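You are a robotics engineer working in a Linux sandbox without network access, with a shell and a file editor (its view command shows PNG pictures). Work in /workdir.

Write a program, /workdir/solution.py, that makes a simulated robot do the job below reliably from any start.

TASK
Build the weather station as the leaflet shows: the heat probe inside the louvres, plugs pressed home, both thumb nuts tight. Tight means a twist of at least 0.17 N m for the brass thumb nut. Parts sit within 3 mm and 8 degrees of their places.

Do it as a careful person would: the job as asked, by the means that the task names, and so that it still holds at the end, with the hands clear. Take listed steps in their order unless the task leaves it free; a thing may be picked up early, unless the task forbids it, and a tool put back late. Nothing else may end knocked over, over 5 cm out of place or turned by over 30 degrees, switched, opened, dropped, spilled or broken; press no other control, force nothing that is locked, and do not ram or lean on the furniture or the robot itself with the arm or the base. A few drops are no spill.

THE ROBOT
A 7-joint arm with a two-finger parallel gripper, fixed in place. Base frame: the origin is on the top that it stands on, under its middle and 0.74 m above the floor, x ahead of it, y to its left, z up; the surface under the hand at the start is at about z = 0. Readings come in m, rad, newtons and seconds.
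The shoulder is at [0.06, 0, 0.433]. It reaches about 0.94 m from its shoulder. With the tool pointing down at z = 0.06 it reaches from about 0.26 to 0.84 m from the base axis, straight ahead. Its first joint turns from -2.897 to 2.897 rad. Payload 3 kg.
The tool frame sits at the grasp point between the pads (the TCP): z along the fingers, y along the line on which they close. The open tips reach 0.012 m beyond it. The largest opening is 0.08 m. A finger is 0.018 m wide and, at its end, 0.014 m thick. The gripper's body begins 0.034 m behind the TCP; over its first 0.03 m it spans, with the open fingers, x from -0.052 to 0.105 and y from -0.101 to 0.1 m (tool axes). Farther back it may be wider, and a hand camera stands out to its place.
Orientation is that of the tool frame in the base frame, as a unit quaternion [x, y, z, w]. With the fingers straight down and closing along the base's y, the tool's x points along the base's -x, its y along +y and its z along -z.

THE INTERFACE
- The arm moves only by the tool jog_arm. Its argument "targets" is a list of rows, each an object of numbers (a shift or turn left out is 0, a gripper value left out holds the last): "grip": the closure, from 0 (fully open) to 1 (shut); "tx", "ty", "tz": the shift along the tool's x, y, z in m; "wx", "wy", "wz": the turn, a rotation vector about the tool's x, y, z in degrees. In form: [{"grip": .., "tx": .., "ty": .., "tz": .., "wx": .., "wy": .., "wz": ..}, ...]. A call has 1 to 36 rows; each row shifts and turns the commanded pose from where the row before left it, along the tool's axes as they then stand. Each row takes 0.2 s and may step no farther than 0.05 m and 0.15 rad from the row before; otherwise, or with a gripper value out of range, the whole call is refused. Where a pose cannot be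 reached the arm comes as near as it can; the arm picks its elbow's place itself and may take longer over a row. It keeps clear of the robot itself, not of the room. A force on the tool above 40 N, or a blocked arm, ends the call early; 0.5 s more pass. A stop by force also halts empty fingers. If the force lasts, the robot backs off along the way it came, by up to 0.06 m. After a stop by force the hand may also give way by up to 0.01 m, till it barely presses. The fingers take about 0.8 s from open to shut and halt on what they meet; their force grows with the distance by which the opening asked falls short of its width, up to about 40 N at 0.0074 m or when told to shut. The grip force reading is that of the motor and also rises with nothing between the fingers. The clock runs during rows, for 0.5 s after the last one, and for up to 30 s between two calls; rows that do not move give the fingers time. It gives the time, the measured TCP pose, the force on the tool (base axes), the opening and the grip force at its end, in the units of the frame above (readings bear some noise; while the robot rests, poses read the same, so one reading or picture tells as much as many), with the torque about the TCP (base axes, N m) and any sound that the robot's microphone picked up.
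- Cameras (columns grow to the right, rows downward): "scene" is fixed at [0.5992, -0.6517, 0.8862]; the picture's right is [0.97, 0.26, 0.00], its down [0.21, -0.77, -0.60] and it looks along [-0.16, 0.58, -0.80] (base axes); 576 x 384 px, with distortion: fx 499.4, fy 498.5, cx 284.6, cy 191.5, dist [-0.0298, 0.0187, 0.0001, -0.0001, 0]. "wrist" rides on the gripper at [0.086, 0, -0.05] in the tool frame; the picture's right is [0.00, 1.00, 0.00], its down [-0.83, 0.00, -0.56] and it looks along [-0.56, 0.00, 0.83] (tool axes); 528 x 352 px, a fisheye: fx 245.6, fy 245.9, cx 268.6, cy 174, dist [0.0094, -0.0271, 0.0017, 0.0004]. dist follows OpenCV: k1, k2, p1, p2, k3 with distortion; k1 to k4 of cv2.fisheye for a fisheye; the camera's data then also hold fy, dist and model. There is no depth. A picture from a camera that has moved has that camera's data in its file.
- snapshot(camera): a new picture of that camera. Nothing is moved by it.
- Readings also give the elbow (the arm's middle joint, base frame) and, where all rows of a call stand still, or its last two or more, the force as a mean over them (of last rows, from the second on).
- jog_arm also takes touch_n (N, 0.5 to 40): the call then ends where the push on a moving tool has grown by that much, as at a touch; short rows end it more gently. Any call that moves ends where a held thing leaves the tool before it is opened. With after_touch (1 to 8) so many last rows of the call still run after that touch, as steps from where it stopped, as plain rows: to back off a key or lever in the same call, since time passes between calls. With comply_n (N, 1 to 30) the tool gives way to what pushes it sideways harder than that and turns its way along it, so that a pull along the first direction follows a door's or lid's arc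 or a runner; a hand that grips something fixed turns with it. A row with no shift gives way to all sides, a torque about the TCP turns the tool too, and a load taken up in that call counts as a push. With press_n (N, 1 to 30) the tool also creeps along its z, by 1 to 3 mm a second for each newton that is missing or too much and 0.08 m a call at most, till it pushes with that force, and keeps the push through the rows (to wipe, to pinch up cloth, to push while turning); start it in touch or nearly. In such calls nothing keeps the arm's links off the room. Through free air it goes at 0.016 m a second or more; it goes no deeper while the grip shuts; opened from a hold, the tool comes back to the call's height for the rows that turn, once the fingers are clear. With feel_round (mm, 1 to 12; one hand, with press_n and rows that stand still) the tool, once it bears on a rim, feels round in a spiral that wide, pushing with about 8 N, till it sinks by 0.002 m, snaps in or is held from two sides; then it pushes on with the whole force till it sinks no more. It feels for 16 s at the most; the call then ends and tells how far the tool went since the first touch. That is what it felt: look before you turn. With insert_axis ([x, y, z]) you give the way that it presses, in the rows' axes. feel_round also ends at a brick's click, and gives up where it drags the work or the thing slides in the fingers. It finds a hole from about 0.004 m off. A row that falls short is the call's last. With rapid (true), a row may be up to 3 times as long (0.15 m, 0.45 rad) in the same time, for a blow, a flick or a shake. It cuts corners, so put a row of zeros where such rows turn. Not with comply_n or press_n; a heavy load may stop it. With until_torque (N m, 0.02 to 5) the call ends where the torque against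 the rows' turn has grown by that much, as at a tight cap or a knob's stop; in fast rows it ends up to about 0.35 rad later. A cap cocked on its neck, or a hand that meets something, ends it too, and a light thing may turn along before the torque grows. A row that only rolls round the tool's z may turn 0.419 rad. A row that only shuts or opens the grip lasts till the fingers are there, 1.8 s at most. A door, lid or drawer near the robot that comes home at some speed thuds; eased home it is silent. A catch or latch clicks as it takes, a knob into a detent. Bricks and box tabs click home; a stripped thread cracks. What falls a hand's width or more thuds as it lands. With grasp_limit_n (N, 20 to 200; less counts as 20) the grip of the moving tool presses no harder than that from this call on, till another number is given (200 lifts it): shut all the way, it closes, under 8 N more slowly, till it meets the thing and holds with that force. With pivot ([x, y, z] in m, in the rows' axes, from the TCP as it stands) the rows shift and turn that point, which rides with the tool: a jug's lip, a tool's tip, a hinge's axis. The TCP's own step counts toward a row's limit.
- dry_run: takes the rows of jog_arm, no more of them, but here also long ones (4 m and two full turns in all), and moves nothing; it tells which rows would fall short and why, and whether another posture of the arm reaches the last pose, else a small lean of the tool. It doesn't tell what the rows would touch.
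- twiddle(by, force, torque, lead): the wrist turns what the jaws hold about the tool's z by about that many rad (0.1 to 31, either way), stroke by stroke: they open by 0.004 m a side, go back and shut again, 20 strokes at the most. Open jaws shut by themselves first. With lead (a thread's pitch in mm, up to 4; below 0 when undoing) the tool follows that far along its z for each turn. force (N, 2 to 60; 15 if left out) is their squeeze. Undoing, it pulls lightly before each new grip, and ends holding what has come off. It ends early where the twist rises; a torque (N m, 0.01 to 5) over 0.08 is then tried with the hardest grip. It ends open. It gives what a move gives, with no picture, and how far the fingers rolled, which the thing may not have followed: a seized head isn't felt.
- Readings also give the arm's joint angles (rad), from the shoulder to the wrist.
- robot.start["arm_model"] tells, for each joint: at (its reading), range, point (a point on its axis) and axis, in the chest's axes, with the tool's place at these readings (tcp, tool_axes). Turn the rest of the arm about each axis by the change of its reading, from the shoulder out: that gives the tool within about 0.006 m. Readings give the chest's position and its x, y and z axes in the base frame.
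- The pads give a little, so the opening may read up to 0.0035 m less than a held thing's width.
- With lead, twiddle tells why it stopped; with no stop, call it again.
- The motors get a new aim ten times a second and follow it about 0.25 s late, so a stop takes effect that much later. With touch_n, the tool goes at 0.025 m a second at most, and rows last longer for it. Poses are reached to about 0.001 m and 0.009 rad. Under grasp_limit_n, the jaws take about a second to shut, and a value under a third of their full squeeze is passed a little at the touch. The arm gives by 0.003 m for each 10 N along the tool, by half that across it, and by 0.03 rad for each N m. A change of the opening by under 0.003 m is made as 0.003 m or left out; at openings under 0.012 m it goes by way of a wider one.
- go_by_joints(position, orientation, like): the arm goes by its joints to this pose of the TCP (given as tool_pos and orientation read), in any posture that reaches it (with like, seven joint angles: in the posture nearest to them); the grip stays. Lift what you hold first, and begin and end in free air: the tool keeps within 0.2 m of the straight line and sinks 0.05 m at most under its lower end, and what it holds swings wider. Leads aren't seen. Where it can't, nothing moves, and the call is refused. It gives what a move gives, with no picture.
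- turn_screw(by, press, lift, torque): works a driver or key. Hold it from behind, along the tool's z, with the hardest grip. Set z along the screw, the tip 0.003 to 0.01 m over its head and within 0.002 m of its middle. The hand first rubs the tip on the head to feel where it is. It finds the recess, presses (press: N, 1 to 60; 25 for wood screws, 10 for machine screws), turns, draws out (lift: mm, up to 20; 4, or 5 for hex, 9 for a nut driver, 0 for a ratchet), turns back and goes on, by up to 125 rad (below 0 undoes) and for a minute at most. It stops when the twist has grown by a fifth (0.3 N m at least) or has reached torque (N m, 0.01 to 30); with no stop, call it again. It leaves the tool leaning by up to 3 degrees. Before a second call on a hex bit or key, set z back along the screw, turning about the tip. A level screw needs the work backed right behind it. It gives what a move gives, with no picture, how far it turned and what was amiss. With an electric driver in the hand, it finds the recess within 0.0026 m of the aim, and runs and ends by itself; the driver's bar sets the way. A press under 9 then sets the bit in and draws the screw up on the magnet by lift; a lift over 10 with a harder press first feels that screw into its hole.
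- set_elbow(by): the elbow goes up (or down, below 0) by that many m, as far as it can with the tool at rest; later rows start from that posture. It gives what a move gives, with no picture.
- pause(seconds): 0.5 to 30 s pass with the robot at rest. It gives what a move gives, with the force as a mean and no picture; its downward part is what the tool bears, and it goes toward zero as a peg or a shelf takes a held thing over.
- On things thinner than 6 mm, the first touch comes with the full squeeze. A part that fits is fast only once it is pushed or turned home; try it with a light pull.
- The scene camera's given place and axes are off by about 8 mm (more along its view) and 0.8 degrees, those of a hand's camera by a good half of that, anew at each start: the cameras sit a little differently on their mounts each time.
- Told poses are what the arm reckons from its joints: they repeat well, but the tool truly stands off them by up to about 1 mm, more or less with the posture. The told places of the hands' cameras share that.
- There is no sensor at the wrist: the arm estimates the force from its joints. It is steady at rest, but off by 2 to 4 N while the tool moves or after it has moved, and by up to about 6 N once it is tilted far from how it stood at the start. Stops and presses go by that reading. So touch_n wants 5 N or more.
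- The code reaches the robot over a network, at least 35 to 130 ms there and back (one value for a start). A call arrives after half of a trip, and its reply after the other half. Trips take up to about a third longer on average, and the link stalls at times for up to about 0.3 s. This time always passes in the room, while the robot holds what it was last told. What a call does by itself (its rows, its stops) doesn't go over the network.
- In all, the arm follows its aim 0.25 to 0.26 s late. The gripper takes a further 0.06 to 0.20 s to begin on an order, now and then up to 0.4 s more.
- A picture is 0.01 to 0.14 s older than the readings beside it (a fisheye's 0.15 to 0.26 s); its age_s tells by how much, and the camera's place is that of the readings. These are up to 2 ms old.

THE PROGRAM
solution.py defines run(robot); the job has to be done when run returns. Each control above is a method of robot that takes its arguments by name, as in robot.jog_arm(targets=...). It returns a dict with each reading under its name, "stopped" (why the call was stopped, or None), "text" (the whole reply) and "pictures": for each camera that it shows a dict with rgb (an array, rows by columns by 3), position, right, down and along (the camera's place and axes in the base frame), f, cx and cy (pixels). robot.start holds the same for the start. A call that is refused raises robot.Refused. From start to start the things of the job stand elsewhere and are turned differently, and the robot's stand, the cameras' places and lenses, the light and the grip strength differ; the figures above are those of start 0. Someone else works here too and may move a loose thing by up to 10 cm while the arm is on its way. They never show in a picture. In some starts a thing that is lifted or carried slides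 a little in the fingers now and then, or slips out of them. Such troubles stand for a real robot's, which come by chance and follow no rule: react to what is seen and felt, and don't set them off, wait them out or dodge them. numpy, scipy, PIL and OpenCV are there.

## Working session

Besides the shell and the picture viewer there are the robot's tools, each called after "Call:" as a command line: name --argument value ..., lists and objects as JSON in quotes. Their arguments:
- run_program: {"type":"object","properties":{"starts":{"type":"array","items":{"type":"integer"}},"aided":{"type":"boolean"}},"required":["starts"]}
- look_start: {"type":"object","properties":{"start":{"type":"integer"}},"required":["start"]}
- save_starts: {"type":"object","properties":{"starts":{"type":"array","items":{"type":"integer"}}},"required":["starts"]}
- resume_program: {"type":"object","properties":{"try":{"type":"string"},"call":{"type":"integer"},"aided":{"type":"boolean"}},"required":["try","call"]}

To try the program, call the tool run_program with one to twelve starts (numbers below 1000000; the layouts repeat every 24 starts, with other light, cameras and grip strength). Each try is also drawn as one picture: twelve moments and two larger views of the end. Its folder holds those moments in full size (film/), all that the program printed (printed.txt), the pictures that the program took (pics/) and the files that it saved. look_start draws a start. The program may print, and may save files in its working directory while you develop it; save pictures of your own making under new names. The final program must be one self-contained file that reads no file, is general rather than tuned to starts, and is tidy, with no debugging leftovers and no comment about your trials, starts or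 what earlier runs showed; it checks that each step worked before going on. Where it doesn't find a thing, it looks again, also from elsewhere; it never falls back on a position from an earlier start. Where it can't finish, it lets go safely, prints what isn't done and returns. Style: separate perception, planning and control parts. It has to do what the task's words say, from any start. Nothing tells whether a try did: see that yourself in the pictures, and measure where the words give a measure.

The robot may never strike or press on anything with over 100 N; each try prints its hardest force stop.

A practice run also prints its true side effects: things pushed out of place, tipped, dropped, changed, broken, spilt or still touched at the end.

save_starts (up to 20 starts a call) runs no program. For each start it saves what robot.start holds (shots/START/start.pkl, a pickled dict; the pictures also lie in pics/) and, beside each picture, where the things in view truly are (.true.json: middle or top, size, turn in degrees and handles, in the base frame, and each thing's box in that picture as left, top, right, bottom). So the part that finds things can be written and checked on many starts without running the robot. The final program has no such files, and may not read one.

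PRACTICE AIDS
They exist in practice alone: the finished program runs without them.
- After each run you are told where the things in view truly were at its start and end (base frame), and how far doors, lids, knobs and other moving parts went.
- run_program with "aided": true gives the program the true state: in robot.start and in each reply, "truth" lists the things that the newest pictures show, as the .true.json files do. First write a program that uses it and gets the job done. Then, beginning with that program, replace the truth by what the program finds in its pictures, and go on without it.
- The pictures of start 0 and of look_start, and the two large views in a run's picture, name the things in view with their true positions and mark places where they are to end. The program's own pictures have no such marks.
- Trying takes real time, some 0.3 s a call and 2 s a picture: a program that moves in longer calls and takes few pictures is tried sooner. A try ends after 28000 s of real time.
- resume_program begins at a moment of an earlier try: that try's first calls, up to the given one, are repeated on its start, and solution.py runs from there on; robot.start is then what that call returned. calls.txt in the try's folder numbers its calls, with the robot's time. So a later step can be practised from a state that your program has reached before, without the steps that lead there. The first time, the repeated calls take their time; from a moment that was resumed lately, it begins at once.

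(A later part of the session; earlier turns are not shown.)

```bash
cd /workdir && wc -l src/*.py && cat src/s4_plan.py
```

```text
   286 src/s1_geom.py
   300 src/s2_models.py
   662 src/s3_vision.py
   378 src/s4_plan.py
   165 src/s5_control.py
   541 src/s6_job.py
  2332 total


# ======================================================================================
# Planning
# ======================================================================================

DOWN = np.diag([-1.0, 1, -1, 1])
PAD_MIDDLE, FINGERTIP = 2.5 * MM, 12 * MM
FAR = 20 * MM
RELEASE = 7 * MM
SLIDE_COST = 1 / (40 * MM)


class Setback(Exception):
    """A step has not worked; the job may try it again."""


def lean_of(tool):
    return np.pi - tilt_of(tool)


def split_turn(tool):
    """The tool's heading if it pointed straight down, and the least turn that leans it from there."""
    lean = turn_onto(-Z, tool[:3, 2])
    return heading_of(inverse(lean) @ tool @ DOWN), rotvec_of(lean)


def even_steps(poses, length, angle):
    """The way through the poses, without the first one, in steps no longer than these."""
    steps = []
    for a, b in zip(poses, poses[1:]):
        count = int(max(norm(b[:3, 3] - a[:3, 3]) / length, angle_between(a, b) / angle)) + 1
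        steps += [blend(a, b, (k + 1) / count) for k in range(count)]
    return steps


class Kinematics:
    """The arm's chain of joints, used to foresee whether and how comfortably poses are reached."""

    def __init__(self, start):
        model, chest = start["arm_model"], np.array(start["chest position"])
        self.zero, self.limits = np.array(model["at"]), np.array(model["range"]).T
        self.points, self.axes = np.array(model["point"]) + chest, unit(model["axis"])
        self.tool = shift(model["tcp"] + chest)
        self.tool[:3, :3] = Rotation.from_matrix(np.transpose(model["tool_axes"])).as_matrix()
        self.shoulder = self.points[0]
        self.twists = np.zeros((7, 4, 4))
        self.twists[:, :3, :3] = np.cross(np.eye(3), self.axes[:, None])
        self.twists[:, :3, 3] = np.cross(self.points, self.axes)

    def forward(self, joints):
        """For rows of joint angles: the tool's pose, and a point on each joint's axis and its direction."""
        angles = (joints - self.zero)[..., None, None]
        links = np.eye(4) + np.sin(angles) * self.twists + (1 - np.cos(angles)) * (self.twists @ self.twists)
        for joint in range(1, 7):
            links[:, joint] = links[:, joint - 1] @ links[:, joint]
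        turned_points, axes = (np.einsum("njab,jb->nja", links[..., :3, :3], rows) for rows in (self.points, self.axes))
        return links[:, 6] @ self.tool, turned_points + links[..., :3, 3], axes

    def solve(self, tools, joints, rounds):
        """Moves rows of joint angles the shortest way to the poses; gives them and how far they fall short."""
        for _ in range(rounds):
            poses, points, axes = self.forward(joints)
            turns = Rotation.from_matrix(tools[:, :3, :3] @ poses[:, :3, :3].transpose(0, 2, 1)).as_rotvec()
            errors = np.hstack([tools[:, :3, 3] - poses[:, :3, 3], 0.3 * turns])
            if norm(errors).max() < 0.3 * MM:
                break
            rates = np.concatenate([np.cross(axes, poses[:, None, :3, 3] - points), 0.3 * axes], 2)
            steps = (rates @ np.linalg.solve(rates.transpose(0, 2, 1) @ rates + 5e-4 * np.eye(6), errors[..., None]))[..., 0]
            steps *= 0.3 / np.maximum(np.abs(steps).max(1, keepdims=True), 0.3)
            joints = np.clip(joints + steps, self.limits[0] + 0.06, self.limits[1] - 0.06)
        return joints, norm(errors)

    def bearing(self, point):
        return np.arctan2(point[1] - self.shoulder[1], point[0] - self.shoulder[0])

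    def distance(self, point):
        return norm(point[:2] - self.shoulder[:2])

    def strains(self, tools, room):
        """For each pose how awkward it is to reach; infinite if it is out of reach."""
        tools, middle = np.array(tools), self.limits[:, 6].mean()
        seeds = [[self.bearing(tool[:3, 3]), 0.4, 0, 2.2, 0, 0.6,
                  middle + wrap(self.bearing(tool[:3, 3]) - split_turn(tool)[0] - middle)] for tool in tools]
        joints, short = self.solve(tools, np.array(seeds), 50)
        margins = np.minimum(joints - self.limits[0], self.limits[1] - joints)
        stretch = np.exp((0.55 - joints[:, 3]) / 0.15)
        strain = 2 * (np.exp(-margins / 0.14).sum(1) + stretch) + 0.1 * (joints[:, 2] ** 2 + joints[:, 4] ** 2)
        return np.where((short < MM) & self.forearm_clear(joints, room), strain + 0.02 * joints[:, 6] ** 2, np.inf)

    def forearm_clear(self, joints, room):
        points = self.forward(joints)[1]
        beads = points[:, 5, None] + np.linspace(0, 1, 7)[:, None] * (points[:, 3] - points[:, 5])[:, None]
        return np.minimum(room.tree.query(beads, distance_upper_bound=0.1)[0], beads[..., 2]).min(1) > 0.085

    def follows(self, tools, joints, room):
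        """Whether the arm can pass through these poses from this posture."""
        postures = [joints[None]]
        for tool in tools:
            joints, short = self.solve(tool[None], postures[-1], 25)
            if short[0] > MM:
                return False
            postures.append(joints)
        return self.forearm_clear(np.vstack(postures)[len(postures) // 4:], room).all()


class Room:
    """The things that the hand and its load have to keep clear of."""

    def __init__(self, mat, things):
        self.mat = mat
        self.points = np.vstack([apply(thing.pose, thing.shape.cloud) for thing in things])
        self.tree = cKDTree(self.points)
        self.columns = np.float32(self.points.T.copy())

    def gaps(self, shape, pose):
        """How far each solid of a shape in this pose is from the things and the ground, up to FAR."""
        def within(columns, corners):
            low, high = np.float32(corners.min(0) - FAR), np.float32(corners.max(0) + FAR)
            for axis in (2, 1, 0):
                columns = columns.compress((columns[axis] > low[axis]) & (columns[axis] < high[axis]), 1)
            return columns

        back, on_mat = np.float32(inverse(pose)), inverse(self.mat.pose) @ pose
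        near = within(back[:3, :3] @ self.columns + back[:3, 3:], shape.corners)
        most = min(WALL_Y - apply(on_mat, shape.corners)[:, 1].max(), FAR)
        return np.array([min(solid.distance(within(near, solid.corners).T).min(initial=most) if near.size else most,
                             heights_over_ground(apply(on_mat, solid.corners), 3 * MM).min())
                         for solid in shape.solids])

    def clearance(self, tool, gap, held=None):
        least = self.gaps(hand_shape(round(gap / MM)), tool).min()
        return min(least, self.gaps(held.shape, tool @ held.pose).min()) if held else least

    def crowding(self, tool, gap, way, margin=0.8 * MM):
        """What it costs to bring the hand to this pose from that way; infinite if it cannot keep the margin."""
        hand, gaps = hand_shape(round(gap / MM)), FAR
        for back in (0, 10, 25, 50):
            gaps = np.minimum(gaps, self.gaps(hand, shift(way * back * MM) @ tool))
            if gaps.min() < margin:
                return np.inf
        return 1.5 * np.exp(-gaps[:6].min() / (2 * MM)) + 3 * np.exp(-gaps[6:].min() / (4 * MM))

    def shortfall(self, tool, gap, height):
        """How far over this pose the hand has to halt when it comes down from that height."""
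        while height > 0:
            free = self.clearance(shift(Z * height) @ tool, gap) - 3.5 * MM
            if free < 0.7 * MM:
                break
            height -= free
        return max(height, 0)

    def free_spots(self, kinematics):
        """Places on the mat and in front of it, the roomiest and handiest first."""
        spots = apply(self.mat.pose, [(x, y, MAT_TOP * (y > -0.2)) for x in np.arange(-0.27, 0.28, 0.03)
                                      for y in (-0.29, -0.26, -0.23, -0.1, -0.07, -0.04, 0, 0.04, 0.08)])
        space = cKDTree(self.points[:, :2]).query(spots[:, :2])[0]
        return spots[np.argsort(0.3 * np.abs(norm(spots[:, :2] - kinematics.shoulder[:2]) - 0.48) - np.minimum(space, 0.13))]


@dataclass(frozen=True, eq=False)
class Grasp:
    """The tool's pose in a part's frame, and the part's width between the pads.  In a rough grasp the part may swivel."""
    tool: np.ndarray
    width: float
    cost: float
    rough: bool = False


@dataclass(frozen=True, eq=False)
class Take:
    """A way to take a part, how far the fingers open for it, and the seat that it is bound for, if any."""
    part: Thing
    grasp: Grasp
    opening: float
    cost: float
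    seat: Seat = None

    @property
    def tool(self):
        return self.part.pose @ self.grasp.tool


def fit_in_hand(kind, tool, width):
    """What it costs that a part held in this way comes close to the hand; infinite if it meets more than the pads."""
    cloud = apply(inverse(tool), kind.shape.cloud)
    gaps = np.min([[solid.distance(cloud).min() for solid in hand_shape(width + spare).solids[:10]] for spare in (1.4, 12)], 0)
    return np.exp(-gaps[2:].min() / (3 * MM)) if gaps[:2].min() > 0.3 * MM and gaps[2:].min() > 2 * MM else np.inf


@lru_cache(maxsize=None)
def grasps_of(kind):
    """All proper ways to hold a part.  From the side it may also be held by the fingertips, as it must be when it lies."""
    grasps = []
    for pinch in kind.pinches:
        for heading, flip, pitch in itertools.product(pinch.headings, (-90, 90), pinch.pitches):
            for back in (0, 3.5, 7) if abs(pitch) > 40 else (0,):
                tool = (shift(np.array(pinch.point) * MM) @ turn(X * pinch.slope * DEG) @ turn(Z * (heading + flip) * DEG)
                        @ turn(Y * pitch * DEG) @ DOWN @ shift(0, 0, -PAD_MIDDLE - back * MM))
                grasps.append(Grasp(tool, pinch.width * MM, pinch.cost + back / 10 + fit_in_hand(kind, tool, pinch.width)))
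    return [grasp for grasp in grasps if grasp.cost < np.inf]


def rough_grasps(part):
    """Ways to pinch a part anyhow round its middle, just to get it out of a cramped spot."""
    grasps, middle = [], shift(apply(part.pose, part.kind.middle))
    for heading, roll, pitch, back in itertools.product(range(0, 360, 20), (-20, 0, 20), (-20, 0, 20, 40), (6, 10)):
        tool = (inverse(part.pose) @ middle @ turn(Z * heading * DEG) @ turn(X * roll * DEG) @ turn(Y * pitch * DEG)
                @ DOWN @ shift(0, 0, -back * MM))
        x, y, z = apply(inverse(tool), part.shape.cloud).T
        between = y[(np.abs(x) < 10 * MM) & (z < FINGERTIP + MM)]
        low, high = between.min(initial=0), between.max(initial=0)
        tool, width = tool @ shift(0, (low + high) / 2, 0), int((high - low) / MM) + 1
        if 5 < width < 68:
            grasps.append(Grasp(tool, width * MM, width / 8 + back / 8 + fit_in_hand(part.kind, tool, width), True))
    return [grasp for grasp in grasps if grasp.cost < np.inf]


def centred(held, grasp):
    """Where a part comes to lie between the pads when they shut."""
    axis, pinch = held.pose[:3, :3] @ grasp.tool[:3, 1], apply(held.pose @ grasp.tool, Z * PAD_MIDDLE)
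    return held.at(shift(pinch * [1, 0, 1]) @ turn_onto(axis, Y) @ shift(-pinch) @ held.pose)


def lean_cost(tool):
    """A leaning tool is worse than an upright one, above all with the camera on its low side."""
    return 0.3 * (lean_of(tool) / (30 * DEG)) ** 2 + 2.5 * min(tool[2, 0], 0) ** 2


def pose_costs(pairs, rate, room, kinematics):
    """For pairs of a tool pose and a gap: their rating plus the arm's effort.  Equal pairs are worked out once."""
    keys = [np.int32(np.round(np.r_[tool.ravel(), gap] * 2000 + 0.123)).tobytes() for tool, gap in pairs]
    unique = {key: pair for key, pair in zip(keys, pairs) if lean_of(pair[0]) < 92 * DEG}
    costs = {key: rate(*pair) for key, pair in unique.items()}
    free = [key for key in unique if costs[key] < np.inf]
    for key, strain in zip(free, kinematics.strains([unique[key][0] for key in free], room) if free else ()):
        costs[key] += strain + lean_cost(unique[key][0])
    return np.array([costs.get(key, np.inf) for key in keys])


def plan_takes(part, room, kinematics, rough=False):
    """The ways in which the part can be taken where it lies."""
    grasps, takes = rough_grasps(part) if rough else grasps_of(part.kind), []
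    for spare, extra in ((12 * MM, 0), (6 * MM, 0.4)):
        costs = pose_costs([(part.pose @ grasp.tool, grasp.width + spare) for grasp in grasps],
                           lambda tool, gap: room.crowding(tool, gap, -tool[:3, 2]), room, kinematics)
        takes += [Take(part, grasp, grasp.width + spare, grasp.cost + cost + extra)
                  for grasp, cost in zip(grasps, costs) if cost < np.inf]
    return takes


def seating_costs(seat, pairs, room, kinematics, margin=0.8 * MM):
    """For pairs of a tool pose and a gap, what it costs to let a part go there.  Louvres may slide down the rods."""
    def rate(tool, gap):
        if seat.kind is not LOUVRE:
            return room.crowding(tool, gap, Z, margin)
        height = room.shortfall(tool, gap, (seat.entry + 25) * MM)
        return height * SLIDE_COST if height < (seat.entry - 22) * MM - 4 * margin else np.inf

    return pose_costs(pairs, rate, room, kinematics)


def plan_transfers(takes, seat, goals, room, kinematics):
    """Those takes after which the part can be brought into one of the goal poses, with the cost of that added."""
    pairs = [(goal @ take.grasp.tool, take.grasp.width + RELEASE) for take in takes for goal in goals]
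    costs = seating_costs(seat, pairs, room, kinematics).reshape(-1, len(goals)).min(1)
    return [replace(take, cost=take.cost + cost, seat=seat) for take, cost in zip(takes, costs) if cost < np.inf]


def layings(held, gap):
    """Costs and tool poses for letting a held part go over the origin: low, and so that it comes to lie well upright."""
    options, (starts, finals) = [], held.kind.topples
    for pitch in range(-40, 91, 10):
        tool = turn(Y * pitch * DEG) @ DOWN
        part = held.at(tool @ held.pose)
        foot = apply(part.pose, part.shape.corners)[:, 2].min()
        fall = max(foot + 4 * MM - apply(tool, hand_shape(round(gap / MM)).corners)[:, 2].min(), 1.5 * MM)
        ends = finals[starts @ part.pose[2, :3] > np.cos(12 * DEG)]
        tilt, swing = np.arccos(ends[:, 2]).mean(), np.arccos(0.999 * ends @ part.pose[2, :3]).mean()
        cost = (4 * tilt + swing) / (30 * DEG) + fall / (10 * MM) + lean_cost(tool)
        options.append((cost, shift(*-part.centre[:2], fall - foot) @ tool))
    return options


def plan_tumbles(takes):
    """The takes, with the cost of laying the part down well added."""
    def least_cost(take):
        return min(cost for cost, _ in layings(take.part.at(inverse(take.grasp.tool)), take.grasp.width + RELEASE))

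    return [replace(take, cost=take.cost + least_cost(take)) for take in takes]


def plan_set_downs(held, gap, room, kinematics):
    """Tool poses for laying the held part on a free spot, best first."""
    for spot in room.free_spots(kinematics)[:30:3]:
        options = [(cost, shift(spot) @ turn(Z * heading * DEG) @ tool)
                   for cost, tool in layings(held, gap) for heading in range(0, 360, 30)]
        costs = [cost for cost, _ in options] + pose_costs([(tool, gap) for _, tool in options],
                                                           lambda tool, gap: room.crowding(tool, gap, Z), room, kinematics)
        yield from (options[k][1] for k in np.argsort(costs)[:4] if costs[k] < np.inf)


def plan_presses(part, room, kinematics):
    """Tool poses in which the shut fingers bear on the top of a part that stands in its socket, best first."""
    heights = np.arange(0, 0.1, 0.5 * MM)
    top = heights[part.shape.distance(heights[:, None] * Z) < 0].max()
    tools = [part.pose @ shift(Z * top) @ turn(Z * heading * DEG) @ turn(Y * pitch * DEG) @ DOWN @ shift(-Z * FINGERTIP)
             for heading in range(0, 360, 30) for pitch in (-12, 0, 12, 25)]
    costs = pose_costs([(tool, 0) for tool in tools], lambda tool, gap: room.crowding(tool, gap, Z), room, kinematics)
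    return [tools[k] for k in np.argsort(costs) if costs[k] < np.inf]


def plan_way_out(tool, gap, held, room):
    """The direction in which the hand best gets clear: straight up, or else back along itself."""
    def space(way):
        return sum(min(room.clearance(shift(way * back * MM) @ tool, gap, held), 2 * MM) for back in range(4, 45, 8))

    ways = [Z, unit(Z - tool[:3, 2]), -tool[:3, 2]]
    return ways[np.argmax([space(way) for way in ways] - np.array([0, 3, 4]) * MM)]


def plan_route(start, end, joints, gaps, held, room, kinematics):
    """Poses that lead from start to end with hand and load in the clear, or None.

    From the first of these poses on, the fingers may go from the first gap to the second.
    """
    def clear(poses, margin, gap=max(gaps)):
        return all(room.clearance(pose, gap, held) > margin for pose in even_steps(poses, 15 * MM, 0.15))

    def reachable(poses):
        return kinematics.follows(even_steps(poses, 50 * MM, 0.25), joints, room)

    def raised(tool, height):
        distance = kinematics.distance(tool[:3, 3])
        rise = max(height - tool[2, 3], 0)
        outward = np.clip(np.clip(distance, 0.3, 0.72) - distance, -rise, rise)
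        return shift(turn(Z * kinematics.bearing(tool[:3, 3]))[:3, :3] @ [outward, 0, rise]) @ tool

    def swing(a, b, extra_turns):
        ends = [np.r_[kinematics.bearing(tool[:3, 3]), kinematics.distance(tool[:3, 3]), tool[2, 3],
                      np.hstack(split_turn(tool))] for tool in (a, b)]
        ends[1][3] = ends[0][3] + wrap(ends[1][3] - ends[0][3]) + extra_turns * 2 * np.pi
        return [shift(kinematics.shoulder * [1, 1, 0] + [distance * np.cos(bearing), distance * np.sin(bearing), z])
                @ turn(lean) @ turn(Z * heading) @ DOWN for bearing, distance, z, heading, *lean
                in np.linspace(*ends, 2 + int(np.abs(ends[1] - ends[0])[[0, 3]] @ [2, 1]))]

    margins = [min(room.clearance(pose, gap, held) - MM, 12 * MM) for pose, gap in zip((start, end), gaps)]
    if margins[1] < 0:
        return None
    if norm(end[:3, 3] - start[:3, 3]) < 0.12 and angle_between(start, end) < 0.7:
        if clear([start, end], max(min(margins), 0)) and reachable([start, end]):
            return [start, end]
    for height in np.arange(0.09, 0.42, 0.025):
        up, over = raised(start, height), raised(end, height)
        if clear([start, up], min(margins[0], 3 * MM), gaps[0]) and clear([over, end], min(margins[1], 3 * MM), gaps[1]):
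            for extra_turns in (0, -1, 1):
                way = swing(up, over, extra_turns)
                if clear(way, 15 * MM) and reachable([start] + way + [end]):
                    return way + [end]
    return None


def viewpoint(camera, target, heading, dip, distance):
    """The tool pose from which the camera looks at the target along this heading, so steeply down."""
    along = np.array([np.cos(heading) * np.cos(dip), np.sin(heading) * np.cos(dip), -np.sin(dip)])
    right = np.array([-np.sin(heading), np.cos(heading), 0])
    eye = shift(target - along * distance)
    eye[:3, :3] = np.c_[right, np.cross(along, right), along]
    return eye @ inverse(camera.mount)


def plan_views(camera, target, swing, dip, distance, room, kinematics):
    """Free and reachable tool poses near the wanted view, best first.  The swing counts from the arm's bearing."""
    changes = np.array(list(itertools.product((0, -25, 25), (0, -12, 12, -24, 24, 36), (0, 0.04, 0.09, 0.16))))
    tools = [viewpoint(camera, target, kinematics.bearing(target) + (swing + more_swing) * DEG,
                       (dip + more_dip) * DEG, distance + more) for more_swing, more_dip, more in changes]
    costs = kinematics.strains(tools, room) + np.abs(changes) @ [0.012, 0.015, 8]
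    return (tools[k] for k in np.argsort(costs) if costs[k] < np.inf and room.clearance(tools[k], 0.08) > 18 * MM)
```

```bash
cd /workdir && cat src/s5_control.py
```

```text
# ======================================================================================
# Control
# ======================================================================================

WIDEST = 80 * MM
GIVE = 0.2 * MM
TOUCH, SEATING_PUSH, PLUG_PUSH, NUT_PUSH = 7.0, 8.0, 31.0, 8.0
TIGHT, TWIST_LIMIT = 0.17, 0.3


def row_of(step):
    values = np.r_[step[:3, 3], rotvec_of(step) / DEG].round(6)
    return {name: float(value) for name, value in zip(("tx", "ty", "tz", "wx", "wy", "wz"), values) if value}


def closure_of(gap):
    return float(np.clip(1 - gap / WIDEST, 0, 1))


def is_tight(twists):
    """Whether a nut has resisted the last three strokes, by more than the twist that counts as tight."""
    return len(twists) >= 3 and min(twists[-3:]) > TIGHT / 2 and np.median(twists[-3:]) > TIGHT


class Arm:
    """Moves the robot.  It keeps the latest readings, the pose last asked for and, in the tool's frame, what is held."""

    def __init__(self, robot):
        self.robot, self.reading, self.held, self.snaps = robot, robot.start, None, 0
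        self.aim = self.tool
        self.kinematics = Kinematics(robot.start)
        self.camera = Camera(robot.start["pictures"]["wrist"], self.tool)

    @property
    def tool(self):
        return placed(turn(Rotation.from_quat(self.reading["orientation"]).as_rotvec()), self.reading["tool_pos"])

    @property
    def joints(self):
        return np.array(self.reading["joint angles"])

    @property
    def gap(self):
        return self.reading["finger_gap"]

    @property
    def force(self):
        return np.array(self.reading.get("mean force", self.reading["ft_force"]))

    def snapshot(self):
        return self.robot.snapshot(camera="wrist")["pictures"]["wrist"]

    def straighten(self):
        """Raises the elbow when it has drifted to one side, which it does over many moves."""
        if abs(self.joints[2]) > 0.8:
            log("elbow", self.joints, self.reading.get("elbow")); before = self.tool  #DEV
            with suppress(self.robot.Refused):
                self.reading = self.robot.set_elbow(by=0.2)
            log("elbow", self.joints, self.reading.get("elbow"), mmdeg(before, self.tool))  #DEV

    def jog(self, steps, still=0, opening=None, opening_row=0, **options):
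        """Takes the aim through these poses, one to a row, and tells whether all rows ran."""
        rows = [row_of(inverse(a) @ b) for a, b in zip([self.aim] + steps, steps)] + [{} for _ in range(still)]
        if opening is not None:
            rows[opening_row]["grip"] = closure_of(opening)
        self.aim = steps[-1] if steps else self.aim
        for first in range(0, len(rows), 36):
            try:
                self.reading = self.robot.jog_arm(targets=rows[first:first + 36], **options)
            except self.robot.Refused as refusal:
                raise Setback(f"a move was refused ({refusal})") from refusal
            stopped = self.reading["stopped"]
            self.snaps += any(line.startswith("heard") and "snap" in line for line in self.reading["text"].splitlines())
            if stopped and "changed by" not in stopped and "it sank" not in stopped and "torque" not in stopped: log("stopped", stopped[:75])  #DEV
            if stopped and "left the tool" in stopped:
                self.reading = self.robot.pause(seconds=1)
            if self.held and self.gap < 2.5 * MM:
                self.held = None
                raise Setback("it slipped out of the fingers")
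            if stopped:
                self.aim = self.tool
                return False
        return True

    def travel(self, poses, pace=1.0, opening=None):
        """Goes through free air and makes up for what the arm falls short.

        It pauses at the first and the last corner so as not to cut them, and the gap changes after the first.
        """
        for _ in range(3):
            self.aim = self.tool
            first, rest = (even_steps(leg, pace * 45 * MM, pace * 0.14)
                           for leg in ([self.aim, poses[0]], poses[:1] + poses[:-1] + poses[-2:]))
            if not self.jog(first + rest, 2, opening, len(first) + 1):
                raise Setback("a move was stopped")
            poses, pace, miss = poses[-1:], 0.3, norm(self.tool[:3, 3] - poses[-1][:3, 3])
            if miss > 25 * MM:
                raise Setback("the arm fell short")
            if miss < 2 * MM and (opening is None or abs(self.gap - opening) < 3 * MM):
                break

    def glide(self, pose, step=5 * MM):
        """Goes straight and slowly to a pose close by."""
        self.aim = self.tool
        if not self.jog(even_steps([self.aim, pose], step, 0.05), 1):
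            raise Setback("a move was stopped")

    def settle(self, pose):
        """Brings the tool exactly to a pose that it has almost reached."""
        for _ in range(3):
            if norm(self.tool[:3, 3] - pose[:3, 3]) < 0.3 * MM and angle_between(self.tool, pose) < 0.3 * DEG:
                break
            self.glide(pose)

    def sink_to(self, pose):
        """Comes down on the pose in stages, so that the joints' slack is taken up and made good on the way."""
        for height in (6, 2, 0):
            self.glide(shift(Z * height * MM) @ pose)

    def creep(self, pose, step=3 * MM, touch=TOUCH):
        """Goes slowly toward the pose, and tells whether it got there without touching anything."""
        self.aim = self.tool
        return self.jog(even_steps([self.aim, pose], step, 0.05), 2, touch_n=touch)

    def feel_for_hole(self, force):
        """Slides the held part round on the rim that it bears on, and presses it down with this force where it sinks."""
        self.jog([], 8, press_n=force, feel_round=4, insert_axis=[float(value) for value in -self.tool[2, :3]])
        self.aim = self.tool

    def push(self, limit, floor):
        """Presses down by small steps until a snap, until this force or down to this height, and eases off again."""
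        snaps = self.snaps
        for _ in range(30):
            if self.snaps > snaps or self.force[2] > limit or self.tool[2, 3] < floor:
                break
            self.jog([shift(-Z * 1.1 * MM) @ self.aim], 2)
            log("  s", f"{(self.tool[2, 3] - floor) / MM - 5:.1f}/{self.force[2]:.0f}")  #DEV
        for _ in range(2):
            if self.force[2] > 4:
                self.jog([shift(Z * GIVE * self.force[2]) @ self.aim], 2)

    def set_gap(self, gap):
        self.jog([], 1, gap)

    def let_go(self, gap):
        self.held = None
        for _ in range(3):
            self.set_gap(gap)
            if self.gap > gap - 2 * MM:
                return
        raise Setback("the fingers did not open")

    def stroke(self, angle, rows, gap):
        """Grips a nut, turns it clockwise while bearing down on it, and opens to the gap.  Gives the twist that it took."""
        self.set_gap(0)
        if self.gap < gap / 2:
            raise Setback("the fingers missed the nut")
        steps = [self.aim @ turn(Z * angle * (row + 1) / rows) for row in range(rows)]
        ran = self.jog(steps, until_torque=TWIST_LIMIT, press_n=NUT_PUSH)
        limited, loaded = not ran and "torque" in self.reading["stopped"], self.reading["moment"][2]
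        self.let_go(gap)
        log("  st", f"{loaded:.2f}-{self.reading['moment'][2]:.2f}" + "!" * limited)  #DEV
        return TWIST_LIMIT if limited else loaded - self.reading["moment"][2]
```

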